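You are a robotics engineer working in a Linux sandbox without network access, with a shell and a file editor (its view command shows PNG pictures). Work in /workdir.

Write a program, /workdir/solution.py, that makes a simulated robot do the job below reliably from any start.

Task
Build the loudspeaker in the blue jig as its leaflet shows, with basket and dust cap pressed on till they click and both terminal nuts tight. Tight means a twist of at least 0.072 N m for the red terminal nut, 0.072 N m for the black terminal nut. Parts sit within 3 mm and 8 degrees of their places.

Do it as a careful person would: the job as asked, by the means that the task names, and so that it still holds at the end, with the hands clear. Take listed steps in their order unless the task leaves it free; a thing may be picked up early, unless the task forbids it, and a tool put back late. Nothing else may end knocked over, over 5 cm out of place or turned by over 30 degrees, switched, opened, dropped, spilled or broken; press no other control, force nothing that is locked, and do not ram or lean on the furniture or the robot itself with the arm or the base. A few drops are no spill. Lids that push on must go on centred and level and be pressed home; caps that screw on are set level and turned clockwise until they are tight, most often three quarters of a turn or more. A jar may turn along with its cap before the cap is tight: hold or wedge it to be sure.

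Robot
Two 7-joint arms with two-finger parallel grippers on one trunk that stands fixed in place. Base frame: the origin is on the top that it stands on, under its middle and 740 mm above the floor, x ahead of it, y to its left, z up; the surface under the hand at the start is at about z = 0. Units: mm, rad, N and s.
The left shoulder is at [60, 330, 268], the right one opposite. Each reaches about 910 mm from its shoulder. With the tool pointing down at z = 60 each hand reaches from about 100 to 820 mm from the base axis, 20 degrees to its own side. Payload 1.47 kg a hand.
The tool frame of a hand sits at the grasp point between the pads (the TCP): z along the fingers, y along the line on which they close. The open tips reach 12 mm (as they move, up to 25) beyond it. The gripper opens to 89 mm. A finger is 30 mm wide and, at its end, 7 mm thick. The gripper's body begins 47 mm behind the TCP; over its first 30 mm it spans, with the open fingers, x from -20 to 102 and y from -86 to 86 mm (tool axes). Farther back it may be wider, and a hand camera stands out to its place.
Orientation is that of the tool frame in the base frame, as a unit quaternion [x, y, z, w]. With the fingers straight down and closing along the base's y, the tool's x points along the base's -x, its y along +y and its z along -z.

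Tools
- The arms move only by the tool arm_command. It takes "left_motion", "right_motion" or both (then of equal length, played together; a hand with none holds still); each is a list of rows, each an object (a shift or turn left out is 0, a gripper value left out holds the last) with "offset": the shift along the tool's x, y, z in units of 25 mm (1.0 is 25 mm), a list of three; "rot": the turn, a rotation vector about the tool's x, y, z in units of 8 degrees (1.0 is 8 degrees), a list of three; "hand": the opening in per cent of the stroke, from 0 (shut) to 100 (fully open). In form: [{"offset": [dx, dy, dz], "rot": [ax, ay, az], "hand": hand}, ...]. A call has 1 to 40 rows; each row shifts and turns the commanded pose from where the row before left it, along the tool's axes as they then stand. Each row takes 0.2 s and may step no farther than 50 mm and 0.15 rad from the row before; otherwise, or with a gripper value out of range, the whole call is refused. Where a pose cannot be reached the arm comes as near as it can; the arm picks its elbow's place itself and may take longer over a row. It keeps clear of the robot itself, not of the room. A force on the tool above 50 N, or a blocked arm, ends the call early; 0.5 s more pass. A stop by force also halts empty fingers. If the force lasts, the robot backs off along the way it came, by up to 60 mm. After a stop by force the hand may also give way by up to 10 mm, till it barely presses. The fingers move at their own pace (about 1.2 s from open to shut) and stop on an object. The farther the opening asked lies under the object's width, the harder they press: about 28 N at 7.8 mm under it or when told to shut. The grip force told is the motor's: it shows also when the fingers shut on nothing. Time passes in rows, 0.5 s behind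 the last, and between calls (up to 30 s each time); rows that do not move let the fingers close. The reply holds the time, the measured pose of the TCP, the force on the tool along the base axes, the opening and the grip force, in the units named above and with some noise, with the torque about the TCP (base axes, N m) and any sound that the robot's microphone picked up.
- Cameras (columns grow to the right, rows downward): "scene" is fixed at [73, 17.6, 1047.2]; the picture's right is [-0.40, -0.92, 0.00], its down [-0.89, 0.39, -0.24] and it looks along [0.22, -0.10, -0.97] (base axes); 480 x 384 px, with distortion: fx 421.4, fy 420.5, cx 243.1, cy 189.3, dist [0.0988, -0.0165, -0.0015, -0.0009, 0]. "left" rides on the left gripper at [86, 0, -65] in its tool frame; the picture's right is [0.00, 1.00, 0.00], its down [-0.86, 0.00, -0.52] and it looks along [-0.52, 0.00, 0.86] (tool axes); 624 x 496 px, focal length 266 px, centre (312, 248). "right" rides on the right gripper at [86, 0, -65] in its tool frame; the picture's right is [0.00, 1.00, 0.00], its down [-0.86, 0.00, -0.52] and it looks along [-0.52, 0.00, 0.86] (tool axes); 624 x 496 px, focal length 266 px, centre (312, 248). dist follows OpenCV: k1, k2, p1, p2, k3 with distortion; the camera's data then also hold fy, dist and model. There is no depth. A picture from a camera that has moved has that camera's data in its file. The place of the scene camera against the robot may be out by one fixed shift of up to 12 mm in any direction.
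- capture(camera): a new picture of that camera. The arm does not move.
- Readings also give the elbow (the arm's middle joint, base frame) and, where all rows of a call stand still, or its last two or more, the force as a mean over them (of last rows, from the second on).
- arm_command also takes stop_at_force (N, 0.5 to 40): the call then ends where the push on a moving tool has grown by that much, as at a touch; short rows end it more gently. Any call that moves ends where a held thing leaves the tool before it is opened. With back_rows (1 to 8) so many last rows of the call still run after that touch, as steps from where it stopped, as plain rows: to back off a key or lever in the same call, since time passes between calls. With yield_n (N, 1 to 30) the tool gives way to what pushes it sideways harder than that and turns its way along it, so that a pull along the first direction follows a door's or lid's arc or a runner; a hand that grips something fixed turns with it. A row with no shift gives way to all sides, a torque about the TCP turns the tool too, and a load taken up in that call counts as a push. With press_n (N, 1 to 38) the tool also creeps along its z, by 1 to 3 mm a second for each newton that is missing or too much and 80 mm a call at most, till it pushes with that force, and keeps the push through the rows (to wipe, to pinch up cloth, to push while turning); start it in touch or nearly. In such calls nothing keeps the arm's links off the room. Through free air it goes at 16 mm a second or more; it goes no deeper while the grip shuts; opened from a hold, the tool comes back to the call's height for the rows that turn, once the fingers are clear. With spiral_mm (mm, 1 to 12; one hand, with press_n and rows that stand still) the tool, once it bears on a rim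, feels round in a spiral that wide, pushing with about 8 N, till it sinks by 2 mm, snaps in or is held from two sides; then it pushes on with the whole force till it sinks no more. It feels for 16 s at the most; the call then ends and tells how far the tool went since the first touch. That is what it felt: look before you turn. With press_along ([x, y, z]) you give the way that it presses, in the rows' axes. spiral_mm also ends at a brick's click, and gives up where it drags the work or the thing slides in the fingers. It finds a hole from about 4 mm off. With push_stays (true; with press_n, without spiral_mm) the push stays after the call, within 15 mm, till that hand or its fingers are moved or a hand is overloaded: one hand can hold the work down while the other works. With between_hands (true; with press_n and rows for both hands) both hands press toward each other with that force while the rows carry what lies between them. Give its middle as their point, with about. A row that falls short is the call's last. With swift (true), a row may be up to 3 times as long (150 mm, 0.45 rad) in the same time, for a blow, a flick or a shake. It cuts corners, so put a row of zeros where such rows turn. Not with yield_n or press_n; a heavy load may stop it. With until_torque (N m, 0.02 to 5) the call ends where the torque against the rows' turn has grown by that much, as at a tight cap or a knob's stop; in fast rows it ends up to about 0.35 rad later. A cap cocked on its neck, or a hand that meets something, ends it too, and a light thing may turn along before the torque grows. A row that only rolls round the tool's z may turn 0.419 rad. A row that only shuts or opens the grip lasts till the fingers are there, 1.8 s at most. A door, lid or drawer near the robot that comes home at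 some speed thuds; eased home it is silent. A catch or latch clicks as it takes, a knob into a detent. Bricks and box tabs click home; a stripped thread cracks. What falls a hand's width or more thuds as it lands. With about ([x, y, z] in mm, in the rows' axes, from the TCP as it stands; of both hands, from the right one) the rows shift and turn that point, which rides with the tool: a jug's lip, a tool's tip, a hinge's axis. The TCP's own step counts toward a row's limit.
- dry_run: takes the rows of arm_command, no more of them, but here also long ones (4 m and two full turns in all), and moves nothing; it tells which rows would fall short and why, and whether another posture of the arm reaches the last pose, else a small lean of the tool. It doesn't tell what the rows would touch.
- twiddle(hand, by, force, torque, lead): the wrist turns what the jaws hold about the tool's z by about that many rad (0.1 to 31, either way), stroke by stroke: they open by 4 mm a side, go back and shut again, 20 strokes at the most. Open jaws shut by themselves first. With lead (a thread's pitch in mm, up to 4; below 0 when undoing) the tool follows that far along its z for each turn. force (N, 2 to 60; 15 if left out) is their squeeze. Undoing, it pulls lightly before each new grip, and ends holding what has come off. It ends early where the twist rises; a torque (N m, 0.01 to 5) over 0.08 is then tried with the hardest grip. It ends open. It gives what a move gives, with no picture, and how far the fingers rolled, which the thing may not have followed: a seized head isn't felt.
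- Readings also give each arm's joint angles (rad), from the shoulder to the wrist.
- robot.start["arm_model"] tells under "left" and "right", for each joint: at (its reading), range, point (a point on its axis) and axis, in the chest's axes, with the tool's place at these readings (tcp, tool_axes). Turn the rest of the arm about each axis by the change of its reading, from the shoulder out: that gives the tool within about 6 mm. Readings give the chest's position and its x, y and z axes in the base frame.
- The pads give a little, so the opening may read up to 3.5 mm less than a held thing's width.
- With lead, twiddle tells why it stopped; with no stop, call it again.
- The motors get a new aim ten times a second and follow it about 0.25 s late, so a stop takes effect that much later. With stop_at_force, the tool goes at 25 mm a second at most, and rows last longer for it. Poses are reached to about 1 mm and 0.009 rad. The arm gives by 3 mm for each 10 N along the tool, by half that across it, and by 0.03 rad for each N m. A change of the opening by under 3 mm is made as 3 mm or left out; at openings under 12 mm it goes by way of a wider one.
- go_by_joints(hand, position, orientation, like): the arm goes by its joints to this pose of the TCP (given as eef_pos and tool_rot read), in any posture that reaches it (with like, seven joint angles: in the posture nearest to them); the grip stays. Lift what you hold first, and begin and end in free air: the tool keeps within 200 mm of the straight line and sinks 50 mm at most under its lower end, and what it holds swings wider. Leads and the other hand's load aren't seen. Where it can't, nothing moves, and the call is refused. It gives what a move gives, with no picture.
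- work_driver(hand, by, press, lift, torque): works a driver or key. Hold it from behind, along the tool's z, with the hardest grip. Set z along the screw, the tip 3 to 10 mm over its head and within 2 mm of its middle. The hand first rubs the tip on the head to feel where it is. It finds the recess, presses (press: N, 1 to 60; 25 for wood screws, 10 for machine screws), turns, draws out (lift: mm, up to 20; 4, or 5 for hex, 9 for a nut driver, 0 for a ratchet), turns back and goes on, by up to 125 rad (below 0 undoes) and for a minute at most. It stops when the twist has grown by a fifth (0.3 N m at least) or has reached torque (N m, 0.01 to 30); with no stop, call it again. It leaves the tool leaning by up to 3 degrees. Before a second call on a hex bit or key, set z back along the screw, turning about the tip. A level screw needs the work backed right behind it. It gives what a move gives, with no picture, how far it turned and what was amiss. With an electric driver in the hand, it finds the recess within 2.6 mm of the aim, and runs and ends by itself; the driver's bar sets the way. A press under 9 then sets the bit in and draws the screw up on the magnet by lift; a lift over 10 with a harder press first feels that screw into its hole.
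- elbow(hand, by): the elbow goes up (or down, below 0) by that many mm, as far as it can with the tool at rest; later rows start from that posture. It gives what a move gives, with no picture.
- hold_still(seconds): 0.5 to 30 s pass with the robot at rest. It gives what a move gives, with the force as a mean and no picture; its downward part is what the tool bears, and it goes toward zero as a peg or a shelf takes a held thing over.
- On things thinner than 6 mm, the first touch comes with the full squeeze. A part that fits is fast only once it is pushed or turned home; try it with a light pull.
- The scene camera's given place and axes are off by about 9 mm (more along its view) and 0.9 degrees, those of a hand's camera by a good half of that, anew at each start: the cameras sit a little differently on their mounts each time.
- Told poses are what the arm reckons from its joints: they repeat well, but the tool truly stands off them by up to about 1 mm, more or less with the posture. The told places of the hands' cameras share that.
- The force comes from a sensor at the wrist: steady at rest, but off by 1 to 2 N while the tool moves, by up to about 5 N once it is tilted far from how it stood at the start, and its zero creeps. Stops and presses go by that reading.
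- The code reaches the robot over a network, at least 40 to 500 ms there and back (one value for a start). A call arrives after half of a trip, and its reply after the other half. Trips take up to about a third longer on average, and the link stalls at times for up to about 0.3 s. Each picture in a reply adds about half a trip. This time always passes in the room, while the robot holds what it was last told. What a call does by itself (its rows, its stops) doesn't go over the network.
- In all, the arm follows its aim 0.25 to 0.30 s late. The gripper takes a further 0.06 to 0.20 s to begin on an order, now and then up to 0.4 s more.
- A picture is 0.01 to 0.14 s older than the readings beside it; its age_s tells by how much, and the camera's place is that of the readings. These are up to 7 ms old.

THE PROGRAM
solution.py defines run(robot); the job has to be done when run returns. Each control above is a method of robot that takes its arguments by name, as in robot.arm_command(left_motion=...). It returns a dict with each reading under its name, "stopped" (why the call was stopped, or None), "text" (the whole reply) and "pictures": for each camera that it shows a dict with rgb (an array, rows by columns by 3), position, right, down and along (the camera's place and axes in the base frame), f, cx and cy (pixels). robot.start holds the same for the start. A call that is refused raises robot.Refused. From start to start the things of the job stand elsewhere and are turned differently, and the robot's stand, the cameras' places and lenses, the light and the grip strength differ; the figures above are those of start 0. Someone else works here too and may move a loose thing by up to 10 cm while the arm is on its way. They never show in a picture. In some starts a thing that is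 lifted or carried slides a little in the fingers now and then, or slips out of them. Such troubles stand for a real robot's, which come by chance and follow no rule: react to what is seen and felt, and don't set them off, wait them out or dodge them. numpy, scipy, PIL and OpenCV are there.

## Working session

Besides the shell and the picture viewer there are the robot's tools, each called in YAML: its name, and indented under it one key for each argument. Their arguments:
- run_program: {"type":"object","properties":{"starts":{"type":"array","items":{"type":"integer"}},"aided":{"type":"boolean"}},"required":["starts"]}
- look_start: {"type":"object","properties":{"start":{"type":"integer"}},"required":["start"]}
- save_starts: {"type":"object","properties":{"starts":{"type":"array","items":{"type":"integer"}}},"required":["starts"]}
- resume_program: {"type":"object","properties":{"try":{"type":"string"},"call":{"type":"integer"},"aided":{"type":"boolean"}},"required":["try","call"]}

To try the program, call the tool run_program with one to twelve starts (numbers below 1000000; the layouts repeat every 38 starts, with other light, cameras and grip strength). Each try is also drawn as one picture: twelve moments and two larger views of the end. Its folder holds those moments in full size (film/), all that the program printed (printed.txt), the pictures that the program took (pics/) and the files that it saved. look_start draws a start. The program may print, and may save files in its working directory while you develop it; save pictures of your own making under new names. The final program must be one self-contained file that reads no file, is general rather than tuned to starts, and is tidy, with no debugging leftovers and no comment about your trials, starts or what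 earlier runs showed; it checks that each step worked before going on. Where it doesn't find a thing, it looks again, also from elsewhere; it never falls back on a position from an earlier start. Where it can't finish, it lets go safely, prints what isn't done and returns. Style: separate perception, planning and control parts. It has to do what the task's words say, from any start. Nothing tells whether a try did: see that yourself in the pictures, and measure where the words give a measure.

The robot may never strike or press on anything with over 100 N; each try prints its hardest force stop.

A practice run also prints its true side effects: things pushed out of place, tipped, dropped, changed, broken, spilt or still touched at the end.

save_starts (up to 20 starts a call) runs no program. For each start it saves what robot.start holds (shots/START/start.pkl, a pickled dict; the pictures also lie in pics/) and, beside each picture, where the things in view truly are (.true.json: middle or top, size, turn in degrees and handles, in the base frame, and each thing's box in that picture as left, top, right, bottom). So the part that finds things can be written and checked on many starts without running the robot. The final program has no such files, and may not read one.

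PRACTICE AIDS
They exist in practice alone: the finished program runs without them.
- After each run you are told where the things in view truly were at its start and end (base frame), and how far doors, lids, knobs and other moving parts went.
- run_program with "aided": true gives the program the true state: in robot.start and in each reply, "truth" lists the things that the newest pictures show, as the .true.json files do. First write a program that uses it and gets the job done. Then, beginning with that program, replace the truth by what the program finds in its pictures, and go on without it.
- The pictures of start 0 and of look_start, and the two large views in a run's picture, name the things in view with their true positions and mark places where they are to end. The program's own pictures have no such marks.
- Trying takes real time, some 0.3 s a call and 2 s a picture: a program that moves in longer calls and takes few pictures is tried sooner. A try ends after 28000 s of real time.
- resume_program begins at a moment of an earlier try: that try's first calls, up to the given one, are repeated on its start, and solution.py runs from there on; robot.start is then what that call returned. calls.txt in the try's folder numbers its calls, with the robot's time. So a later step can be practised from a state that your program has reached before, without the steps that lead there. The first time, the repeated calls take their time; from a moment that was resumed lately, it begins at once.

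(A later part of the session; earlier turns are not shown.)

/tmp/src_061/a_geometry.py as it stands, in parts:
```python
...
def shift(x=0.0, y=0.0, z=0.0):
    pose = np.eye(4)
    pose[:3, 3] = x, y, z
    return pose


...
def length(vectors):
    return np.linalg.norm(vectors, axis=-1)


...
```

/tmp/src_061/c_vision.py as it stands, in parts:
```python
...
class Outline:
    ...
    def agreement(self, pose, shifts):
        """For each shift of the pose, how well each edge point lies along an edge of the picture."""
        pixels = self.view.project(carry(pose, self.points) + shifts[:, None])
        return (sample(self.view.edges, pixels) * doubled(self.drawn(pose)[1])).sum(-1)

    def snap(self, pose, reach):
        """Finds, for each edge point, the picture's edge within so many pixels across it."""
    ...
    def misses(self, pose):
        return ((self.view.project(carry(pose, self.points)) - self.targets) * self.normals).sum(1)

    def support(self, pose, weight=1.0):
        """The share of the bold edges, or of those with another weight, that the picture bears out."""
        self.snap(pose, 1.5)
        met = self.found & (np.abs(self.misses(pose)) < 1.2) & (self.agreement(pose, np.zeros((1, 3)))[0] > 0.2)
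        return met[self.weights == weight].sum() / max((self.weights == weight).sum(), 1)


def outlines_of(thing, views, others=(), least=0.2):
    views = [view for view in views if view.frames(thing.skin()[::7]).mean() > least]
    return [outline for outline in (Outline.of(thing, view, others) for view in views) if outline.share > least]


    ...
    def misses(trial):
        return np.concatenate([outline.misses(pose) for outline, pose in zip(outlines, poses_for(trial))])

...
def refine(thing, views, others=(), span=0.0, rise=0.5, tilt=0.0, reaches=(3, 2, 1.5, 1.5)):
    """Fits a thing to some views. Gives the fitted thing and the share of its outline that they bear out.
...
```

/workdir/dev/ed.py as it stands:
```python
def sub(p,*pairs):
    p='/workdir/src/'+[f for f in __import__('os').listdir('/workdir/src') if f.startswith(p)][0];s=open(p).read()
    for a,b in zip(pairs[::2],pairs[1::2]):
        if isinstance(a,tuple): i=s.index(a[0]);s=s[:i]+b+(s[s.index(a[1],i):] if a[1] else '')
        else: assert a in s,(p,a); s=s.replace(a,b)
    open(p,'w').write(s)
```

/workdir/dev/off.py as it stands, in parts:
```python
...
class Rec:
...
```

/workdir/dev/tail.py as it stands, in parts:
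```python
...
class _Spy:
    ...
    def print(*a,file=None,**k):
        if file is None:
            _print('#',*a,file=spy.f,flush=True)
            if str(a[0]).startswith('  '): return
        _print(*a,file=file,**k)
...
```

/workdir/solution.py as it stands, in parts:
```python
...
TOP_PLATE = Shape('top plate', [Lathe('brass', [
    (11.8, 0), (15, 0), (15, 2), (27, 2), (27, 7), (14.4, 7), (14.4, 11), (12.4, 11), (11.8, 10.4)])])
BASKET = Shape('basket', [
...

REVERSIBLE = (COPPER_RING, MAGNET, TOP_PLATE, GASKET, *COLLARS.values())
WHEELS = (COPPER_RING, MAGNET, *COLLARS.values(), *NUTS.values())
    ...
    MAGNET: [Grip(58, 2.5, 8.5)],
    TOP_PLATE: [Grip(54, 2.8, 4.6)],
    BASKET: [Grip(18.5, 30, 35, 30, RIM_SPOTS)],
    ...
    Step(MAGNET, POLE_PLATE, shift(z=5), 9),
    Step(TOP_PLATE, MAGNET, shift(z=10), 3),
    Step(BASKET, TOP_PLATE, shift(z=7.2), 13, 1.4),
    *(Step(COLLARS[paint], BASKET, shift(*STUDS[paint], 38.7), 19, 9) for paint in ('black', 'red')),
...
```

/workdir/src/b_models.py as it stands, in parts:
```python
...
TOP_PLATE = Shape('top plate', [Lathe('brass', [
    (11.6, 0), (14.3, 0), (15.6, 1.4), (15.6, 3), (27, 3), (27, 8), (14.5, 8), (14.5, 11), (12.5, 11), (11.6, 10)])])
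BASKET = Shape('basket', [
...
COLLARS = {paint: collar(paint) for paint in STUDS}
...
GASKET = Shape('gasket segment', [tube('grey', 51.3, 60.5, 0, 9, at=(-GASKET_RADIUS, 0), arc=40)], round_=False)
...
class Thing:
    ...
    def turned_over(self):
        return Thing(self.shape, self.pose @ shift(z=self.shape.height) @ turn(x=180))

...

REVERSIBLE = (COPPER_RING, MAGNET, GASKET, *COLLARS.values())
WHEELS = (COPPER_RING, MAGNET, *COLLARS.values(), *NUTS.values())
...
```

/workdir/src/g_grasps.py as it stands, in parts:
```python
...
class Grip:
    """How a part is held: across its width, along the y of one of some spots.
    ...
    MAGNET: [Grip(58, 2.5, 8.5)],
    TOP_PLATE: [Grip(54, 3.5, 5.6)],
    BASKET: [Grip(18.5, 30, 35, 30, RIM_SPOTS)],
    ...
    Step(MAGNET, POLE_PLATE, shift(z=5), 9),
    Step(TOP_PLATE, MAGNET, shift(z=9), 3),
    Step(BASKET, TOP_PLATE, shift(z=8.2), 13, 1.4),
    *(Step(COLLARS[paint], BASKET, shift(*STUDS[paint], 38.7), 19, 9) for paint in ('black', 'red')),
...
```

View /workdir/v/a.jpg

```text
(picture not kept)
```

```bash
cd /workdir; python - <<'E'
exec(open('/workdir/dev/ed.py').read())
sub('b_', "    (11.8, 0), (15, 0), (15, 2), (27, 2), (27, 7), (14.4, 7), (14.4, 11), (12.4, 11), (11.8, 10.4)])])",
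 "    (11.6, 0), (14.3, 0), (15.6, 1.4), (15.6, 3), (27, 3), (27, 8), (14.5, 8), (14.5, 11), (12.5, 11), (11.6, 10)])])",
 "MAGNET, TOP_PLATE, GASKET, *COLLARS", "MAGNET, GASKET, *COLLARS")
sub('g_', "Grip(54, 2.8, 4.6)", "Grip(54, 3.5, 5.6)", "MAGNET, shift(z=10), 3)", "MAGNET, shift(z=9), 3)", "shift(z=7.2), 13, 1.4", "shift(z=8.2), 13, 1.4")
E
cat > /tmp/tp2.py <<'E'
exec(open('/workdir/dev/off.py').read())
from multiprocessing import Pool
def crease(t,V):
    out=[]
    for o in outlines_of(t,V):
        o.snap(t.pose,1.5);m=np.abs(o.misses(t.pose));sel=(o.weights<1)&(length(o.points[:,:2])<20)
        out.append([(o.found*np.exp(-(m/0.5)**2))[sel].mean(), o.support(t.pose,.25), o.agreement(t.pose,np.zeros((1,3)))[0][sel].mean()])
    return np.mean(out,0) if out else np.zeros(3)
def job(d):
    try: r=Rec(os.path.basename(d))
    except Exception as e: return []
    res=[]
    for tag,name,pose,vs,m,o in r.notes:
        if name=='top plate' and tag in('locate','grip','built'):
            V=r.V(vs);t=refine(Thing(TOP_PLATE,pose),V,(),3,3,6,(10,7,5,4,3,2,1.5,1.5))[0]
            a,sa=refine(t,V,(),0,1,2);b,sb=refine(t.turned_over(),V,(),0,1,2)
            res.append((tag,d[-12:],vs[0],np.r_[crease(a,V)-crease(b,V),sa-sb,sa]))
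    return res
with Pool(6) as p: R=sum(p.map(job,sorted(glob.glob('/workdir/runs/06[12]_*')+glob.glob('/workdir/runs/04[269]_*'))),[])
pickle.dump(R,open('/tmp/R.pkl','wb'))
for tag in('locate','grip','built'):
    S=[x for x in R if x[0]==tag];A=np.array([x[3] for x in S]);print(tag,len(S),A.mean(0),A.std(0))
    for x in sorted(S,key=lambda x:x[3][0])[:6]: print('  ',x[1:])
E
nproc; free -g | head -2; time python /tmp/tp2.py
```

```text
2
               total        used        free      shared  buff/cache   available
Mem:               3           0           3           0           0           3
locate 58 [0.14 0.08 0.11 0.03 0.94] [0.07 0.05 0.03 0.02 0.03]
   ('062_start211', 65, array([-0.04, -0.04,  0.09, -0.02,  0.94]))
   ('049_start130', 39, array([-0.01,  0.02,  0.06, -0.  ,  0.94]))
   ('062_start218', 41, array([ 0.  ,  0.07,  0.1 , -0.  ,  0.95]))
   ('/042_start92', 39, array([ 0.01, -0.01,  0.1 , -0.  ,  0.92]))
   ('062_start216', 43, array([0.02, 0.03, 0.08, 0.01, 0.95]))
   ('049_start128', 49, array([0.03, 0.07, 0.14, 0.04, 0.92]))
grip 56 [0.41 0.27 0.24 0.16 0.98] [0.11 0.07 0.07 0.08 0.03]
   ('062_start211', 67, array([-0.31, -0.18, -0.08, -0.16,  0.81]))
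   ('/042_start92', 41, array([0.25, 0.28, 0.14, 0.12, 0.98]))
   ('049_start130', 41, array([0.25, 0.19, 0.14, 0.13, 0.98]))
   ('062_start218', 43, array([0.28, 0.22, 0.17, 0.15, 0.94]))
   ('042_start110', 45, array([0.35, 0.28, 0.29, 0.22, 1.  ]))
   ('061_start137', 45, array([0.36, 0.24, 0.18, 0.14, 0.97]))
built 44 [0.15 0.08 0.13 0.04 0.86] [0.09 0.05 0.03 0.02 0.02]
   ('062_start211', 69, array([-0.12, -0.17,  0.08,  0.01,  0.84]))
   ('/042_start92', 43, array([-0.02,  0.05,  0.15,  0.07,  0.89]))
   ('049_start128', 53, array([-0.  ,  0.08,  0.11,  0.07,  0.84]))
   ('049_start130', 43, array([0.02, 0.13, 0.16, 0.05, 0.82]))
   ('042_start110', 52, array([0.02, 0.04, 0.14, 0.04, 0.87]))
   ('062_start221', 43, array([0.03, 0.07, 0.09, 0.04, 0.81]))
real	0m16.095s
user	0m25.101s
sys	0m3.425s
```

```bash
cd /workdir; ./pr 062_start220 190 | grep -v "^File\|^~\|^\^" | grep -v -e "^stroke" -e "^press" -e "^basket" | tail -150 | head -75; cat src/f_planning.py | sed -n 1,235p
```

```text
load 14.8 [-0.2 -0.2 0] 0.2
stud [0.1 -0.3 -5.9] [0.4 0.6 0.2] 0.3 False
on [0.2 -0.3 -4.3] [0.3 0.7 0.2]
built red collar [0 0.2 0.3 0 0.3 0] 0.93 True
--- red nut 527.5 336
locate red nut [-0.2 0.1 -0.3] [319.8 -29.1 -0.2] 0.98
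down red nut lean 0 20.5 20.5 True [-0.3 -0.2 -0.2 0.1 0.1 -0.2]
grip [-0.3 -0.1 0] 0.91
load 20.5 [-0.2 0.1 0] 0.2
stud [-0.2 -0.3 -2.8] [0.4 0.5 0.2] 0.2 True
eased [0 0 -1.6] [0.4 0.4 0.3]
eased [-0.5 -0.4 0.3] [0.6 0.6 0.3]
eased [-0.3 -0.2 1.3] [0.6 0.6 0.1]
eased [-0.3 -0.3 3] [0.4 0.3 -0.1]
stud [-0.3 -0.1 -5.6] [0 0.4 -0.3] 0.2 False
on [-0.2 -0.3 -4.9] [0.5 0.4 -1.4]
built red nut [-0.2 0 0.9 -0.5 1.1 0] 0.88 True
twists [0 0.11 0.14 0.16]
built red nut [-0.1 0 0.9 -0.4 -0.5 0] 0.9 True
--- black nut 728.6 447
locate black nut [0 0.3 0] [231.4 -283.7 0.2] 0.95
down black nut lean 8 20.5 20.5 False [-0.1 0.4 0.5 0 0.1 0.1]
grip [-0.1 0.1 0] 0.78
load 20.5 [-0.1 0 0] 0.1
aside [322 -265 29.] 0 [0.5 0.5 0.3 0.2 0 0.1]
either way [0 0.3 0.97] [180 1.55 0.94]
locate black nut [0.5 0.5 0.3] [318.5 -257.5 0.3] 0.97
down black nut lean 0 20.5 20.5 True [0 0.7 0 -0.1 -0.1 0.1]
grip [0.2 0 0] 0.69
load 20.5 [0.2 0 0] 0.1
stud [-0.1 -0.2 -5.5] [0.2 0.2 0.5] 0.8 False
on [-0.6 -0.4 -4.7] [0.8 0.9 -1.3]
built black nut [0 -0.1 0.9 1 0.2 0] 0.9 True
twists [0 0.08 0.11 0.12 0.15]
built black nut [-0.3 -0.1 0.4 -0.4 0.6 0] 0.78 True
--- spider 975.8 588
locate spider [0 0.2 -0.4] [277.5 -378.4 -0.6] 0.96
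down spider lean 0 28 28.1 True [-0.1 -0.2 0.2]
grip [0.1 -0.1 0] 0.82
load 28.1 [0 0 0] 0.0
seat [-0.2 0.3 -1.2 -0.1 -0.1 -0.2] [0.8 0.5 1.1] False
built spider [-0.1 -0.2 -0.8 0.7 -0.7 0] 0.88 True
--- cone 1016.0 614
locate cone [0 -0.4 -0.5 -0.5 -0.4 0] [478.8 -418.3 0.2] 0.95
down cone lean 8 22 21.7 False [0 0.4 -0.3 0.1 0.1 -0.2]
grip [0.2 0 0] 0.91
load 21.7 [0.1 0.1 0] 0.1
aside [322 56 63.] 0 [0.1 -0.5 -0.1 0 0.2 -0.1]
locate cone [0 -1 -0.2 0.1 0 0] [318 53 -0.2] 0.99
down cone lean 0 22 21.7 True [0.5 -0.6 -0.4 -0.2 0 -0.1]
grip [0 0.2 0] 0.93
load 21.7 [0 0.2 0] 0.2
seat [0.1 0.9 23.6 0.1 0.3 0] [0.2 0.7 0.5] True
seat [0.5 1.4 23.1 0.1 0.3 0] [0.2 0.7 0.4] True
spiral [-0.8 0.2 -0.5 -0.3 -0.3 0.1] [0.1 0.5 1.5]
built cone [0.2 0.4 0.5 0 0.2 0] 0.97 True
--- dust cap 1137.9 665
locate dust cap [0 0.2 0.1] [272 -226.2 0.6] 1.0
down dust cap lean 8 30 29.3 False [0.1 0.4 -0.6 -0.1 0.1 0.3]
grip [0 0 0 0 0 0.] 0.0
load 29.3 [0.2 0 0] 0.2
aside [316 -266 27.] 0 [0.5 -0.5 0.8 0.2 0.2 0.2]
either way [0 0.42 1] [180 -0.62 0.47]
locate dust cap [0.5 0.5 0.4] [318.5 -257.5 0.4] 1.0
down dust cap lean 0 30 29.3 True [-0.2 0.1 -0.3 -0.1 0.1 0.1]
grip [0 -0.1 0] 0.89
load 29.3 [0 0 0] 0.0
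seat [0.3 0.1 -0.7 0 -0.1 0.2] [0.8 0.4 2.8] False
built dust cap [-0.1 1 0 1.4 1 0] 0.63 True
built dust cap [-0.3 0.4 1.1 -1.7 0.5 0] 0.8 True
--- gasket segment 1247.7 720
locate gasket segment [0 0.3 0.1 0 0 0.1] [387 -466.2 0.1] 0.87
down gasket segment lean 8 10.5 9.9 False [-0.1 -0.2 -0.3 0.1 0.1 0]
grip [0 0 0] 0.0
load 9.9 [0 0 0 0 0 0.] 0.0
# ======================================================================================
# Planning: postures and routes that keep clear
# ======================================================================================

SAFE_HEIGHT = 88.0
JOINT_COSTS = np.array([1, 2, 1, 1, 1, 1, 0.25])


class Chain:
    """The kinematics of one arm. A posture is a row of seven joint angles."""

    # Balls that cover the right arm, with all joints at zero: link, x, y, z from the shoulder, radius.
    BALLS = np.array([(0, 0, 0, 0, 55), (1, 0, 75, 0, 58), (1, 0, 80, 55, 52), (1, 0, 65, 115, 52),
                      (1, 0, 5, 160, 55), (2, 10, 0, 230, 52), (2, 52, 15, 293, 60), (3, 52, -68, 293, 62),
                      (3, 25, -85, 345, 48), (3, -5, -75, 400, 50), (3, -25, -10, 440, 55), (4, -25, 0, 510, 48),
                      (4, -25, -50, 570, 48), (4, -25, -50, 635, 52), (5, -25, 0, 635, 52),
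                      (5, -101, 0, 640, 54), (5, -101, 0, 700, 44)], float)
    # Balls for the room that the robot keeps between its foot (link -1) or shoulder and its wrist or hand.
    GUARDS = np.array([(-1, 17, 0, -203, 65), (-1, -26, 0, -203, 64), (0, 2, 5, -129, 63), (0, 13, -3, -75, 51),
                       (0, 10, -14, 4, 55), (1, -3, 49, 9, 67), (1, -2, 75, 30, 63), (1, 1, 64, 116, 54),
                       (4, -19, -3, 509, 60), (4, -25, -34, 570, 41), (4, -24, -47, 634, 52), (5, -28, 1, 651, 54),
                       (5, -101, 0, 640, 54), (6, -99, -7, 748, 45), (6, -102, -9, 790, 49), (6, -102, 19, 786, 40),
                       (6, -193, 0, 800, 24), (6, -68, 1, 781, 33)], float)

    def __init__(self, start, side):
        model, chest = start['arm_model'][side], np.array(start['chest position'])
        self.axes, self.points = unit(np.array(model['axis'])), model['point'] + chest
        self.read_at = np.array(model['at'])
        self.low, self.high = np.array(model['range']).T + [[0.03], [-0.03]]
        self.twists = np.zeros((7, 4, 4))
        self.twists[:, :3, :3] = np.cross(np.eye(3), self.axes[:, None])
        self.twists[:, :3, 3] = np.cross(self.points, self.axes)
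        self.tool = shift(*model['tcp'] + chest)
        self.tool[:3, :3] = Rotation.from_matrix(np.transpose(model['tool_axes'])).as_matrix()
        self.shoulder = self.points[0]
        self.from_zero = np.linalg.inv(self.links(np.zeros((1, 7)))[0]) @ shift(*self.shoulder)

    def links(self, postures):
        """For each posture, how each link has moved from where the arm's model was read."""
        angles = (postures - self.read_at)[..., None, None]
        links = np.eye(4) + np.sin(angles) * self.twists + (1 - np.cos(angles)) * (self.twists @ self.twists)
        for joint in range(1, 7):
            links[:, joint] = links[:, joint - 1] @ links[:, joint]
        return links

    def tools(self, postures):
        return self.links(postures)[:, 6] @ self.tool

    def balls(self, postures, table):
        """For each posture, where the balls of a table are. Those of link 7 are given in the tool frame."""
        links, foot = self.links(postures), np.tile(shift(*self.shoulder), (len(postures), 1, 1, 1))
        links = np.hstack([links @ self.from_zero, links[:, 6:] @ self.tool, foot])[:, table[:, 0].astype(int)]
        return np.einsum('nbij,bj->nbi', links[..., :3, :3], table[:, 1:4]) + links[..., :3, 3]

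    def self_clearance(self, postures, fingers=()):
        """For each posture, how much nearer to itself the arm would go, with some balls for its fingers."""
        table = np.vstack([self.GUARDS, *fingers])
        balls, radii, outer = self.balls(postures, table), table[:, 4], table[:, 0] > 1
        gaps = length(balls[:, outer, None] - balls[:, None, ~outer]) - radii[~outer]
        return (gaps.min(2) - radii[outer]).min(1)

    def cramped(self, postures):
        """For each posture, whether a joint is near the end of its range."""
        return np.minimum(postures - self.low, self.high - postures).min(1) < 0.13

    def postures(self, poses, swivel=0.0):
        """The posture for each pose of the tool, with the elbow leaning left by an angle; and which are reached."""
        x, y = (poses[:, :2, 3] - 250 * poses[:, :2, 2] - self.shoulder[:2]).T
        postures = np.tile([0.0, 0.0, 0.0, 2.0, 0.0, 1.0, 0.0], (len(poses), 1))
        postures[:, 0] = np.arctan2(y, x) * self.axes[0, 2]
        rolled = np.swapaxes(self.tools(postures), 1, 2)[:, :3, :3] @ poses[:, :3, :3]
        postures[:, 6] = np.arctan2(rolled[:, 1, 0], rolled[:, 0, 0]) * self.axes[0, 2]
        return self.follow(postures, poses, [0] * 8 + [swivel] * 18, 0.3)

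    def follow(self, postures, poses, swivels=(None,) * 18, stride=0.12):
        """Leads postures to poses of the tool, stride by stride. Gives the postures and which poses are reached.

        Where no swivel is asked of the elbow, the joints turn as little as they can, as they do on a straight move.
        """
        for swivel in swivels:
            links = self.links(postures)
            tools, turns = links[:, 6] @ self.tool, links[..., :3, :3]
            axes, points = (np.einsum('njab,jb->nja', turns, vectors) for vectors in (self.axes, self.points))
            errors = np.c_[(poses - tools)[:, :3, 3] / 300,
                           Rotation.from_matrix(poses[:, :3, :3] @ np.swapaxes(tools[:, :3, :3], 1, 2)).as_rotvec()]
            slopes = np.dstack([np.cross(axes, tools[:, None, :3, 3] - points - links[..., :3, 3]) / 300, axes])
            if swivel is not None:
                errors = np.c_[errors, -np.sin(np.radians(swivel)) - axes[:, 3, 2]]
                slopes = np.dstack([slopes, np.cross(axes, axes[:, 3:4])[..., 2] * (np.arange(7) < 3)])
            steps = np.linalg.solve(slopes @ np.swapaxes(slopes, 1, 2) + 1e-3 * np.eye(7), slopes @ errors[..., None])
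            postures = postures + steps[..., 0] / np.maximum(np.abs(steps).max(1) / stride, 1)
        postures = np.radians(wrap(np.degrees(postures)))
        return postures, (np.abs(errors) < 3e-3).all(1) & ((postures > self.low) & (postures < self.high)).all(1)


class Hand:
    """The room that the hand takes up at some opening, with what it holds (a thing in the tool frame)."""

    def __init__(self, opening, load=None):
        self.opening, self.boxes = opening, finger_boxes(opening) + HAND_BODY
        self.bulk = np.vstack([box.skin(100.0) for box in self.boxes[4:]])
        self.skin = np.vstack([box.skin(16.0) for box in self.boxes])
        self.guards = [(7, 0, side * (opening / 2 + out), tip_reach(opening) - back, radius)
                       for out, back, radius in ((0, 14, 25), (14, 47, 18), (38, 71, 21)) for side in (1, -1)]
        if load:
            self.boxes.append(Box('', *load.shape.bounds, load.pose))
            self.skin = np.vstack([self.skin, load.skin()[::9]])

    def lowest(self, pose):
        return carry(pose, self.skin)[:, 2].min()

    def cuts(self, pose, thing):
        """Whether the hand, at a pose, takes up some of the room of a thing."""
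        skin = carry(inverse(pose), thing.skin())
        return min(box.distance(skin).min() for box in self.boxes) < -1


class Planner:
    """Tells how clear of the scene the arm is, and finds its routes."""

    SWIVELS = (0, 15, 30, 45, 60, -20)
    LINK_MARGIN = 10.0
    TRAVEL_MARGIN = 18.0
    SHORT_SWING, LONG_SWING = 0.5, 0.9
    DRAWN_IN = (-0.4, 0, 2.75, 0, 0.9), (-1.1, 0, 2.6, 0, 1.65), (-0.9, 0, 1.6, 0, 2.4), (-0.3, 0, 0.6, 0, 0.6)

    def __init__(self, chain, scene):
        self.chain, self.scene = chain, scene

    def furniture_clearance(self, postures):
        """For each posture, the distance of the arm's links to the room."""
        balls, radii = self.chain.balls(postures, Chain.BALLS), Chain.BALLS[:, 4]
        return np.min([(block.distance(balls) - radii).min(1) for block in self.scene.furniture()], 0)

    def link_clearance(self, postures, margin=LINK_MARGIN):
        """For each posture, by how much the arm's links keep their distance from the room and from each other."""
        return np.minimum(self.furniture_clearance(postures) - margin, self.chain.self_clearance(postures))

    def postures(self, paths, tight=False):
        """For each short path of the tool: its postures, with the elbow as upright as is safe; and if it has any.

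        In a tight place the links give up most of their margin.
        """
        paths = np.asarray(paths)
        chosen, gaps = np.zeros(paths.shape[:2] + (7,)), np.zeros(len(paths))
        for swivel in self.SWIVELS:
            open_ = np.flatnonzero(gaps < 20)
            if len(open_):
                stages = [self.chain.postures(paths[open_, 0], swivel)]
                for poses in np.swapaxes(paths[open_, 1:], 0, 1):
                    stages.append(self.chain.follow(stages[-1][0], poses))
                gap = np.min([self.link_clearance(postures, 1.0 if tight else self.LINK_MARGIN) * reached
                              for postures, reached in stages], 0)
                better = gap > 1.1 * gaps[open_]
                chosen[open_[better]] = np.stack([postures for postures, _ in stages], 1)[better]
                gaps[open_[better]] = gap[better]
        return chosen, gaps > 0

    def room_clearance(self, postures, hand):
        """For each posture, the hand's distance to the room and to the robot itself."""
        tools = self.chain.tools(postures)
        skin, bulk = (points @ np.swapaxes(tools[:, :3, :3], 1, 2) + tools[:, None, :3, 3]
                      for points in (hand.skin, hand.bulk))
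        gaps = [bulk[..., 2], *(block.distance(skin) for block in [*self.scene.furniture(), RIGHT_FOOT, RIGHT_COLUMN])]
        return np.min([self.chain.self_clearance(postures, hand.guards), *(gap.min(1) for gap in gaps)], 0)

    def thing_clearance(self, tools, hand, ignored=()):
        """The least distance of the hand, in any of some poses, to the things on the table.

        The hand's body gives the work in the jig a wider berth.
        """
        least = 100.0
        for thing in self.scene.things():
            berth = 0 if thing in self.scene.loose else 6
            for tool in tools if thing not in ignored else ():
                back, size = inverse(tool), np.hypot(thing.shape.radius, thing.shape.height / 2)
                middle = carry(back, thing.middle)
                if length(middle) < size + 200:
                    boxes = [box for box in hand.boxes if box.distance(middle) - size < min(least, 25)]
                    skin = carry(back @ thing.pose, thing.shape.skin) if boxes else None
                    least = min([least] + [box.distance(skin).min() - berth * (box in HAND_BODY) for box in boxes])
        return least

    def clearance(self, postures, hand, ignored=()):
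        return min(self.room_clearance(postures, hand).min(),
                   self.thing_clearance(self.chain.tools(postures), hand, ignored))

    def route(self, start, goal, hand, barred=None):
        """The postures to pass on a clear way from one posture to another, not starting with a barred one; or None."""
        stops = [start, goal]
        for detours in self.detours(start, goal):
            stops += [stop for stop in detours if self.clearance(stop[None], hand) > 0]
            route = self.route_among(np.array(stops), hand, barred)
            if route:
                return route
        return None

    def detours(self, start, goal):
        """Yields lists of postures to go by: none, some above either end, and some in which the arm can turn round."""
        yield []
        ends = self.chain.tools(np.array([start, goal]))
        inward = (self.chain.shoulder + [290, 70, 0] - ends[:, :3, 3]) * [1, 1, 0]
        postures, found = self.postures([[shift(*share * way + rise * UP) @ end] for end, way in zip(ends, inward)
                                         for share, rise in grid((0, 0.3, 1), (35, 90, 170))])
        yield postures[found, 0]
        yield [np.r_[slew, bends, roll] for bends in (start[1:6], goal[1:6], *self.DRAWN_IN)
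               for slew, roll in grid((start[0], goal[0], 0), (start[6], goal[6]))]

    def route_among(self, stops, hand, barred):
        """The shortest clear route from the first of some postures to the second, by way of any others; or None."""
        margins = np.full(len(stops), self.TRAVEL_MARGIN)
        margins[:2] = np.minimum(margins[:2], [self.clearance(stops[[end]], hand) - 1.5 for end in (0, 1)])
        slack = min(self.link_clearance(stops[:2]).min() - 3, -2)
        places = self.chain.tools(stops)[:, :3, 3]
        costs = length(places[:, None] - places) + 60 * length(stops[:, None] - stops) + 80
        if barred is not None:
            costs[0] *= [length(self.swings(stops[0], stop)[0] - barred) > 0.05 for stop in stops]
        passed = set()
        while True:
            before, path = dijkstra(costs, indices=0, return_predecessors=True)[1], [1]
            if before[1] < 0:
                return None
            while path[0] != 0:
                path.insert(0, before[path[0]])
            legs = list(zip(path, path[1:]))
            for a, b in [leg for leg in legs if leg not in passed]:
                swept = np.linspace(stops[a], stops[b], int(costs[a, b] / 14))
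                if self.link_clearance(swept).min() < slack or self.clearance(swept, hand) < margins[[a, b]].min():
                    costs[a, b] = 0
                    break
                passed.add((a, b))
            else:
                return [posture for a, b in legs for posture in self.swings(stops[a], stops[b])]

    def sidestep(self, posture, hand):
```

```bash
cd /workdir; ./pr 062_start220 190 | grep -v -e "^stroke" -e "^press" -e "^basket" -e "^grip" -e "^load" | sed -n '/--- gasket/,$p' | tail -n +18 | head -42;  sed -n 235,262p src/f_planning.py
```

```text
drag [125.1 -0.1 0.4 -0.1 0.2 0.3] [-1 0.6 4.1] None
found gasket segment [262 -397 0] 0 0.8
locate gasket segment [-0.3 -0.1 -0.4 0 0 -0.1] [261.4 -397 -0.4] 0.7
down gasket segment lean 0 10.5 9.9 True [0 0.3 -0.9 0.2 0.2 0]
seat [0.1 0.2 0.9 0 -0.1 0.2] [0.3 0.2 0.5] False
built gasket segment [0.5 0.1 -0.3 -0.4 -0.5 0.8] 0.89 True
--- gasket segment 1439.3 839
Trouble: there is no clear way for the arm.
--- gasket segment 1513.4 864
locate gasket segment [-0.7 0.2 0 0 0 0.2] [-18.7 -178.1 0] 0.87
Drawing the gasket segment into the open.
drag [117 43.] [[0.2, 1.0, 0.0], [0.5, -0.1, -0.8]] [-0.3 0.2 -0.1 -0.2 0 -0.2] [0.7 -0.4 4.4]
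drag [117.5 42.8 -1.3 -0.1 0 -0.1] [0.1 0 0.5] None
Trouble: OpenCV(4.12.0) :-1: error: (-5:Bad argument) in function 'filter2D'
Traceback (most recent call last):
built basket [-1.7 -1.6 0.4 0.2 0.6 -0.7] 0.77 True
--- gasket segment 1600.2 900
found gasket segment [40 -156 0] 0 0.71
locate gasket segment [-0.4 0.2 -0.2] [39.4 -156.2 -0.2] 0.65
Drawing the gasket segment into the open.
drag [80 29.] [[-0.2, -1.0, 0.0], [0.7, -0.1, -0.7]] [-0.3 0.5 -0.3 0 0.3 0.1] [0.2 -0.5 4.9]
drag [79.5 29 -1 0 0.3 0.1] [-0.1 -0.2 1] None
Trouble: OpenCV(4.12.0) :-1: error: (-5:Bad argument) in function 'filter2D'
Traceback (most recent call last):
built basket [0 0 0 0 0 0.] 0.0 True
built basket [0 0 0 0 0 0.] 0.0 True
built basket [0 0 0 0 0 0.] 0.0 True
Giving up: the work no longer sits in the jig.
Trouble: there is no clear way for the arm.
Trouble: there is no clear way for the arm.
Trouble: there is no clear way for the arm.
Trouble: there is no clear way for the arm.
Trouble: there is no clear way for the arm.
Trouble: there is no clear way for the arm.
Trouble: there is no clear way for the arm.
Trouble: there is no clear way for the arm.
Trouble: there is no clear way for the arm.
Trouble: there is no clear way for the arm.
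Trouble: there is no clear way for the arm.
Trouble: there is no clear way for the arm.
Trouble: there is no clear way for the arm.
Trouble: there is no clear way for the arm.
    def sidestep(self, posture, hand):
        """A short straight shift that gives the arm the most room."""
        shifts = np.array([shift(*step) for step in grid((0, 25, -25), (0, 25, -25), (0, 25))])
        ends, reached = self.chain.follow(np.tile(posture, (len(shifts), 1)), shifts @ self.chain.tools(posture[None]))
        gaps = np.minimum(self.link_clearance(ends), [3 * self.clearance(end[None], hand) for end in ends])
        return shifts[np.where(reached, gaps, -np.inf).argmax()]

    def swings(self, start, end):
        """The postures that cut a leg into swings. The elbow runs ahead in each, so they are short near the room."""
        swept = np.linspace(start, end, 5)[1:-1]
        ahead = swept + 25 * (self.chain.follow(swept + (end - swept) / 50, self.chain.tools(swept))[0] - swept)
        if self.furniture_clearance(ahead).min() < self.LINK_MARGIN:
            count = np.abs(end - start).max() / self.SHORT_SWING
        else:
            count = np.abs(end - start)[:6].max() / self.LONG_SWING
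        return np.linspace(start, end, int(count) + 2)[1:]


def survey_poses(planner, camera, area, views, count, start):
    """Poses from which the camera adds most to what some views show of an area, in a handy order."""
    scene, (low, high) = planner.scene, area
    spots = grid(spaced(low[0], high[0], 25), spaced(low[1], high[1], 25), [5])
    places = grid(spaced(max(low[0] - 90, 40), high[0] + 60, 90), spaced(low[1] - 60, high[1] - 40, 90), [190, 300])
    poses = np.array([tool_pose(place, yaw) for place in places for yaw in range(15, 360, 60)])
    postures, found = planner.postures(poses[:, None])
    found[found] = planner.room_clearance(postures[found, 0], Hand(FULL_OPENING)) > 25
    poses, postures = poses[found], postures[found, 0]
    if not found.any():
```

```bash
cd /workdir; ./lg 062_start220 872 900 210; echo ...; ./lg 062_start220 918 960 210
```

```text
872 gj {,'position': [-65.83,-171.73,130.74]} -> 1545.7 [-65.3,-171.9,130.8] [0.1,0.1,0.5] [-0.01,0.02,-0.01] 0.0 22.7 ['hardest press of base,trunk or arm so far: 63 N','stops so far: 3']
873 gj {,'position': [-69.09,-168.35,128.6]} -> 1546.9 [-68.8,-168.4,128.7] [0.2,0.1,0.7] [-0.02,0.05,-0.01] 0.0 22.3 ['hardest press of base,trunk or arm so far: 63 N','stops so far: 3']
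874 gj {,'position': [-72.76,-165.4,125.57]} -> 1548.3 [-72.2,-165.3,125.4] [0.1,0.0,0.8] [0.02,0.04,0.0] 0.0 22.2 ['hardest press of base,trunk or arm so far: 63 N','stops so far: 3']
875 gj {,'position': [-76.76,-162.89,121.66]} -> 1549.6 [-76.1,-162.8,121.8] [0.0,0.2,0.6] [-0.01,0.03,-0.02] 0.0 22.4 ['hardest press of base,trunk or arm so far: 63 N','stops so far: 3']
876 gj {,'position': [-81.06,-160.83,116.86]} -> 1550.8 [-81.2,-160.8,117.0] [-0.1,0.1,0.7] [0.0,0.02,-0.02] 0.0 22.0 ['hardest press of base,trunk or arm so far: 63 N','stops so far: 3']
#   locate gasket segment [ -18.7 -178.1    0. ] 0.87
# Drawing the gasket segment into the open.
879 ac {(3,{[-0.036,0.004,1.172],'rot': [-0.003,-0.0,-0.005]}),'stop_at_force': 5.0} -> 1555.9 [-32.7,-169.4,43.7] [0.0,0.1,0.6] [0.0,0.01,-0.01] 0.0 22.4 ['hardest press of base,trunk or arm so far: 63 N','sto
880 ac {(19,{[0.012,-0.0,0.016],}),'stop_at_force': 3} -> 1559.5 [-33.2,-168.8,37.6] [0.0,-0.1,1.6] [-0.01,0.02,-0.02] 0.0 22.5 ['hardest press of base,trunk or arm so far: 63 N','stops so far: 3',"stopped in r
881 ac {(1,{[0.02,-0.0,0.032],})} -> 1560.3 [-33.2,-168.8,37.6] [0.7,-0.4,4.4] [-0.01,-0.02,-0.01] 0.0 22.5 ['hardest press of base,trunk or arm so far: 63 N','stops so far: 3']
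#   drag [[0.2,1.0,0.0],[0.5,-0.1,-0.8]] [-0.3  0.2 -0.1 -0.2 -0.  -0.2] [ 0.7 -0.4  4.4]
882 ac {(32,{[-0.116,0.076,0.072],}),'stop_at_force': 12} -> 1567.3 [84.6,-126.2,36.4] [0.1,0.0,0.5] [0.0,0.03,-0.01] 0.0 22.4 ['hardest press of base,trunk or arm so far: 63 N','stops so far: 3']
#   drag [117.5  42.8  -1.3  -0.1  -0.   -0.1] [0.1 0.  0.5] None
883 ac {(1,{[-0.104,0.0,-0.168],})} -> 1568.1 [84.6,-126.4,41.2] [-0.1,0.1,0.4] [-0.01,-0.01,-0.02] 0.0 22.7 ['hardest press of base,trunk or arm so far: 63 N','stops so far: 3']
884 ac {(7,{[-0.0,0.0,-0.536],})} -> 1570.1 [35.3,-117.6,121.4] [-0.1,0.3,0.5] [-0.02,0.01,-0.02] 0.0 22.5 ['hardest press of base,trunk or arm so far: 63 N','stops so far: 3']
885 ac {(1,{'hand': 100.0})} -> 1572.1 [36.1,-118.1,121.1] [-0.1,0.2,0.8] [-0.01,0.02,-0.02] 88.9 0.0 ['hardest press of base,trunk or arm so far: 63 N','stops so far: 3']
# Trouble: OpenCV(4.12.0) :-1: error: (-5:Bad argument) in function 'filter2D'
> Overload resolution failed:
>  - src is not a numpy array,neither a scalar
>  - Expected Ptr<cv::UMat> for argument 'src'
.
# Traceback (most recent call last):
  File "solution.py",line 2537,in persist
    return action(*arguments)
  File "solution.py",line 2510,in do
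    self.fit(step)
    ~~~~~~~~^^^^^^
  File "solution.py",line 2358,in fit
    self.place(thing,step,seat)
    ~~~~~~~~~~^^^^^^^^^^^^^^^^^^^
  File "solution.py",line 2370,in place
    if self.take(thing,ways_for):
       ~~~~~~~~~^^^^^^^^^^^^^^^^^
  File "solution.py",line 2208,in take
    thing = self.free(thing,waiting)
  File "solution.py",line 2147,in free
    thing = self.drag(thing,drag)
  File "solution.py",line 2190,in drag
    self.find_lost()
    ~~~~~~~~~~~~~~^^
  File "solution.py",line 2028,in find_lost
    self.take_stock(area)
    ~~~~~~~~~~~~~~~^^^^^^
  File "solution.py",line 2017,in take_stock
    self.scene.discover(self.views,area)
    ~~~~~~~~~~~~~~~~~~~^^^^^^^^^^^^^^^^^^
  File "solution.py",line 1060,in discover
    for thing in cone_candidates(chart,self) if shape is CONE else chart.candidates(shape,count):
                                                                    ~~~~~~~~~~~~~~~~^^^^^^^^^^^^^^
  File "solution.py",line 797,in candidates
    scores = np.array([np.mean([cv2.filter2D(layer,-1,cv2.warpAffine(pattern,spin,pattern.shape),
                                ~~~~~~~~~~~~^^^^^^^^^^^^^^^^^^^^^^^^^^^^^^^^^^^^^^^^^^^^^^^^^^^^^^^^^
                                             borderType=cv2.BORDER_CONSTANT)
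                                             ^^^^^^^^^^^^^^^^^^^^^^^^^^^^^^^
cv2.error: OpenCV(4.12.0) :-1: error: (-5:Bad argument) in function 'filter2D'
> Overload resolution failed:
>  - src is not a numpy array,neither a scalar
>  - Expected Ptr<cv::UMat> for argument 'src'


886 ac {(9,{[0.416,-0.276,-0.236],})} -> 1576.5 [-80.7,-161.4,117.0] [0.4,-0.1,0.3] [0.01,0.05,-0.01] 88.9 0.1 ['hardest press of base,trunk or arm so far: 63 N','stops so far: 3']
887 ac {(1,{[0.0,0.0,0.0],})} -> 1577.5 [-80.3,-161.1,117.1] [0.3,0.1,0.6] [0.0,0.07,-0.02] 88.9 0.0 ['hardest press of base,trunk or arm so far: 63 N','stops so far: 3']
890 gj {,'position': [-308.58,-9.27,403.12]} -> 1583.8 [-309.2,-9.0,404.0] [0.6,0.1,0.2] [-0.03,0.05,0.05] 88.9 0.1 ['hardest press of base,trunk or arm so far: 63 N','stops so far: 3']
891 gj {,'position': [-297.82,-24.55,828.21]} -> 1585.5 [-296.7,-25.7,829.1] [1.0,-0.3,-0.1] [0.01,-0.02,0.09] 88.9 0.0 ['hardest press of base,trunk or arm so far: 63 N','stops so far: 3']
892 gj {,'position': [-41.95,-240.28,1126.44]} -> 1587.9 [-42.8,-238.9,1126.5] [0.7,-0.6,-0.3] [-0.04,-0.12,0.01] 88.9 0.0 ['hardest press of base,trunk or arm so far: 63 N','stops so far: 3']
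893 gj {,'position': [42.48,-195.7,1126.44]} -> 1590.4 [42.7,-196.1,1126.5] [0.4,-0.8,-0.1] [-0.06,-0.12,0.04] 88.9 0.0 ['hardest press of base,trunk or arm so far: 63 N','stops so far: 3']
894 gj {,'position': [135.49,-217.32,1126.44]} -> 1592.0 [135.6,-217.6,1126.6] [0.1,-1.1,0.1] [-0.1,-0.08,0.07] 88.9 0.0 ['hardest press of base,trunk or arm so far: 63 N','stops so far: 3']
895 gj {,'position': [191.6,-294.57,1126.44]} -> 1593.6 [191.5,-295.1,1126.5] [-0.1,-1.1,0.4] [-0.11,-0.01,0.1] 88.9 0.1 ['hardest press of base,trunk or arm so far: 63 N','stops so far: 3']
896 gj {,'position': [416.86,-118.6,884.65]} -> 1595.2 [416.1,-118.8,884.3] [0.1,-0.8,0.7] [-0.02,0.05,0.11] 88.9 0.0 ['hardest press of base,trunk or arm so far: 63 N','stops so far: 3']
897 gj {,'position': [431.59,-26.51,502.31]} -> 1597.0 [430.8,-26.6,502.2] [0.3,-0.1,0.9] [-0.02,0.06,0.04] 88.9 0.1 ['hardest press of base,trunk or arm so far: 63 N','stops so far: 3']
898 gj {,'position': [273.07,-132.7,154.99]} -> 1599.4 [273.7,-132.4,155.3] [0.3,0.3,0.7] [-0.06,0.01,0.01] 88.9 0.1 ['hardest press of base,trunk or arm so far: 63 N','stops so far: 3']
#   built basket [-1.7 -1.6  0.4  0.2  0.6 -0.7] 0.77 True
#   --- gasket segment 1600.2 900
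...
919 gj {,'position': [415.32,157.84,189.98]} -> 1628.1 [415.2,157.7,190.2] [0.6,0.6,0.1] [-0.09,0.07,-0.01] 88.9 0.0 ['hardest press of base,trunk or arm so far: 63 N','stops so far: 3']
922 gj {,'position': [499.17,157.81,190.26]} -> 1631.2 [499.5,156.8,189.9] [0.3,0.4,0.3] [-0.08,0.02,0.0] 88.9 0.0 ['hardest press of base,trunk or arm so far: 63 N','stops so far: 3']
925 gj {,'position': [454.33,30.96,225.6]} -> 1634.6 [454.8,31.9,226.3] [0.3,0.3,0.5] [-0.06,0.02,0.0] 88.9 0.2 ['hardest press of base,trunk or arm so far: 63 N','stops so far: 3']
926 gj {,'position': [248.56,157.61,190.13]} -> 1639.3 [248.8,158.4,190.6] [0.2,0.5,0.6] [-0.08,0.01,0.0] 88.9 0.1 ['hardest press of base,trunk or arm so far: 63 N','stops so far: 3']
#   found gasket segment [  40. -156.   -0.] 0 0.71
929 ac {(1,{'hand': 0.0})} -> 1672.3 [249.2,157.6,190.3] [0.4,0.4,0.7] [-0.08,0.04,0.0] 0.0 17.5 ['hardest press of base,trunk or arm so far: 63 N','stops so far: 3']
930 gj {,'position': [114.63,33.97,212.47]} -> 1674.5 [114.6,33.8,212.3] [0.6,0.2,0.6] [-0.05,0.04,0.0] 0.0 17.9 ['hardest press of base,trunk or arm so far: 63 N','stops so far: 3']
931 gj {,'position': [67.79,-115.26,129.2]} -> 1676.5 [68.0,-115.9,128.8] [0.3,0.6,0.9] [-0.06,0.0,-0.01] 0.0 17.9 ['hardest press of base,trunk or arm so far: 63 N','stops so far: 3']
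934 gj {,'position': [172.83,104.02,449.59]} -> 1687.6 [173.3,104.0,449.8] [0.4,0.1,0.5] [-0.05,0.03,0.03] 0.0 17.6 ['hardest press of base,trunk or arm so far: 63 N','stops so far: 3']
935 gj {,'position': [270.44,23.14,859.53]} -> 1689.6 [270.7,23.0,859.9] [0.4,-0.8,0.9] [-0.06,0.03,0.13] 0.0 17.9 ['hardest press of base,trunk or arm so far: 63 N','stops so far: 3']
936 gj {,'position': [176.63,-260.3,1126.44]} -> 1691.5 [177.4,-260.6,1125.8] [-0.1,-1.1,0.7] [-0.13,0.0,0.09] 0.0 17.5 ['hardest press of base,trunk or arm so far: 63 N','stops so far: 3']
937 gj {,'position': [113.0,-205.26,1126.44]} -> 1693.0 [113.0,-204.8,1126.3] [0.2,-1.0,0.4] [-0.12,-0.08,0.06] 0.0 17.8 ['hardest press of base,trunk or arm so far: 63 N','stops so far: 3']
938 gj {,'position': [29.19,-197.91,1126.44]} -> 1694.5 [29.1,-197.7,1126.8] [0.5,-0.7,0.1] [-0.08,-0.14,0.04] 0.0 17.6 ['hardest press of base,trunk or arm so far: 63 N','stops so far: 3']
939 gj {,'position': [-43.04,-241.05,1126.44]} -> 1696.1 [-42.9,-241.2,1126.5] [0.4,-0.6,-0.1] [-0.06,-0.11,-0.02] 0.0 18.1 ['hardest press of base,trunk or arm so far: 63 N','stops so far: 3']
940 gj {,'position': [-296.06,2.19,808.49]} -> 1698.5 [-296.1,1.7,808.9] [0.7,0.3,0.1] [-0.04,-0.04,0.11] 0.0 18.0 ['hardest press of base,trunk or arm so far: 63 N','stops so far: 3']
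941 gj {,'position': [-277.23,22.77,370.7]} -> 1700.8 [-277.4,22.7,371.3] [0.6,0.3,0.8] [-0.09,0.05,0.05] 0.0 17.5 ['hardest press of base,trunk or arm so far: 63 N','stops so far: 3']
942 gj {,'position': [-31.57,-145.87,110.77]} -> 1702.6 [-31.5,-146.1,111.4] [-0.3,-0.2,0.9] [0.05,0.04,0.02] 0.0 18.1 ['hardest press of base,trunk or arm so far: 63 N','stops so far: 3']
#   locate gasket segment [  39.4 -156.2   -0.2] 0.65
# Drawing the gasket segment into the open.
945 ac {(4,{[0.04,-0.0,0.94],'rot': [-0.001,-0.0,0.001]}),'stop_at_force': 5.0} -> 1707.9 [33.2,-157.1,43.6] [-0.1,-0.1,1.1] [0.03,0.07,0.0] 0.0 17.7 ['hardest press of base,trunk or arm so far: 63 N','stops so
946 ac {(19,{[-0.012,-0.0,0.016],}),'stop_at_force': 3} -> 1711.9 [33.0,-156.8,37.2] [0.0,-0.1,1.1] [0.04,0.09,0.0] 0.0 17.6 ['hardest press of base,trunk or arm so far: 63 N','stops so far: 3',"stopped in row 
947 ac {(1,{[-0.028,-0.0,0.028],})} -> 1712.7 [33.0,-156.7,37.1] [0.2,-0.5,4.9] [0.04,0.04,0.02] 0.0 21.6 ['hardest press of base,trunk or arm so far: 63 N','stops so far: 3']
#   drag [[-0.2,-1.0,0.0],[0.7,-0.1,-0.7]] [-0.3  0.5 -0.3  0.   0.3  0.1] [ 0.2 -0.5  4.9]
948 ac {(22,{[0.1,-0.076,0.088],}),'stop_at_force': 12} -> 1717.7 [112.8,-128.2,36.4] [-0.1,-0.2,1.0] [0.04,0.07,0.01] 0.0 18.0 ['hardest press of base,trunk or arm so far: 63 N','stops so far: 3']
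#   drag [79.5 29.  -1.   0.   0.3  0.1] [-0.1 -0.2  1. ] None
949 ac {(1,{[0.132,0.0,-0.148],})} -> 1718.5 [112.7,-128.3,41.3] [0.1,-0.2,0.8] [0.03,0.06,0.0] 0.0 17.6 ['hardest press of base,trunk or arm so far: 63 N','stops so far: 3']
950 ac {(7,{[0.0,0.0,-0.568],})} -> 1721.4 [47.8,-116.3,113.7] [0.0,-0.3,0.7] [0.05,0.04,0.02] 0.0 18.0 ['hardest press of base,trunk or arm so far: 63 N','stops so far: 3']
951 ac {(1,{'hand': 100.0})} -> 1723.4 [47.9,-116.5,114.0] [-0.1,-0.4,0.9] [0.07,0.05,0.03] 88.9 0.0 ['hardest press of base,trunk or arm so far: 63 N','stops so far: 3']
# Trouble: OpenCV(4.12.0) :-1: error: (-5:Bad argument) in function 'filter2D'
> Overload resolution failed:
>  - src is not a numpy array,neither a scalar
>  - Expected Ptr<cv::UMat> for argument 'src'
.
# Traceback (most recent call last):
  File "solution.py",line 2537,in persist
    return action(*arguments)
  File "solution.py",line 2510,in do
    self.fit(step)
    ~~~~~~~~^^^^^^
  File "solution.py",line 2358,in fit
    self.place(thing,step,seat)
    ~~~~~~~~~~^^^^^^^^^^^^^^^^^^^
  File "solution.py",line 2370,in place
    if self.take(thing,ways_for):
       ~~~~~~~~~^^^^^^^^^^^^^^^^^
  File "solution.py",line 2208,in take
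    thing = self.free(thing,waiting)
  File "solution.py",line 2147,in free
    thing = self.drag(thing,drag)
  File "solution.py",line 2190,in drag
    self.find_lost()
    ~~~~~~~~~~~~~~^^
  File "solution.py",line 2028,in find_lost
    self.take_stock(area)
    ~~~~~~~~~~~~~~~^^^^^^
  File "solution.py",line 2017,in take_stock
    self.scene.discover(self.views,area)
    ~~~~~~~~~~~~~~~~~~~^^^^^^^^^^^^^^^^^^
  File "solution.py",line 1060,in discover
    for thing in cone_candidates(chart,self) if shape is CONE else chart.candidates(shape,count):
                                                                    ~~~~~~~~~~~~~~~~^^^^^^^^^^^^^^
  File "solution.py",line 797,in candidates
    scores = np.array([np.mean([cv2.filter2D(layer,-1,cv2.warpAffine(pattern,spin,pattern.shape),
                                ~~~~~~~~~~~~^^^^^^^^^^^^^^^^^^^^^^^^^^^^^^^^^^^^^^^^^^^^^^^^^^^^^^^^^
                                             borderType=cv2.BORDER_CONSTANT)
                                             ^^^^^^^^^^^^^^^^^^^^^^^^^^^^^^^
cv2.error: OpenCV(4.12.0) :-1: error: (-5:Bad argument) in function 'filter2D'
> Overload resolution failed:
>  - src is not a numpy array,neither a scalar
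>  - Expected Ptr<cv::UMat> for argument 'src'


952 ac {(6,{[-0.38,0.284,-0.304],})} -> 1726.9 [-31.6,-145.9,110.2] [-0.3,-0.1,0.8] [0.03,0.03,0.0] 88.9 0.0 ['hardest press of base,trunk or arm so far: 63 N','stops so far: 3']
953 ac {(1,{[0.0,0.0,0.0],})} -> 1727.7 [-31.3,-145.5,110.3] [0.1,-0.1,0.9] [0.03,0.09,-0.01] 88.9 0.0 ['hardest press of base,trunk or arm so far: 63 N','stops so far: 3']
#   built basket [0. 0. 0. 0. 0. 0.] 0.0 True
#   built basket [0. 0. 0. 0. 0. 0.] 0.0 True
#   built basket [0. 0. 0. 0. 0. 0.] 0.0 True
# Giving up: the work no longer sits in the jig.
956 ac {(1,{[-0.004,0.004,-0.004],})} -> 1747.9 [-31.3,-145.5,110.3] [0.1,0.0,0.8] [0.02,0.06,-0.02] 88.9 0.1 ['hardest press of base,trunk or arm so far: 63 N','stops so far: 3']
957 ac {(1,{[0.0,0.0,0.0],})} -> 1748.7 [-31.3,-145.5,110.3] [0.0,0.0,0.8] [0.02,0.05,-0.01] 88.9 0.0 ['hardest press of base,trunk or arm so far: 63 N','stops so far: 3']
# Trouble: there is no clear way for the arm.
958 ac {(1,{[0.0,0.0,0.0],})} -> 1750.6 [-31.3,-145.5,110.3] [0.0,-0.1,0.7] [0.03,0.05,-0.01] 88.9 0.0 ['hardest press of base,trunk or arm so far: 63 N','stops so far: 3']
959 ac {(1,{[0.0,0.0,0.0],})} -> 1751.4 [-31.3,-145.5,110.3] [-0.1,0.1,0.9] [0.01,0.06,-0.02] 88.9 0.1 ['hardest press of base,trunk or arm so far: 63 N','stops so far: 3']
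960 ac {(1,{[0.0,0.0,0.0],})} -> 1752.2 [-31.3,-145.5,110.3] [-0.1,-0.1,0.8] [0.03,0.05,-0.01] 88.9 0.2 ['hardest press of base,trunk or arm so far: 63 N','stops so far: 3']
```

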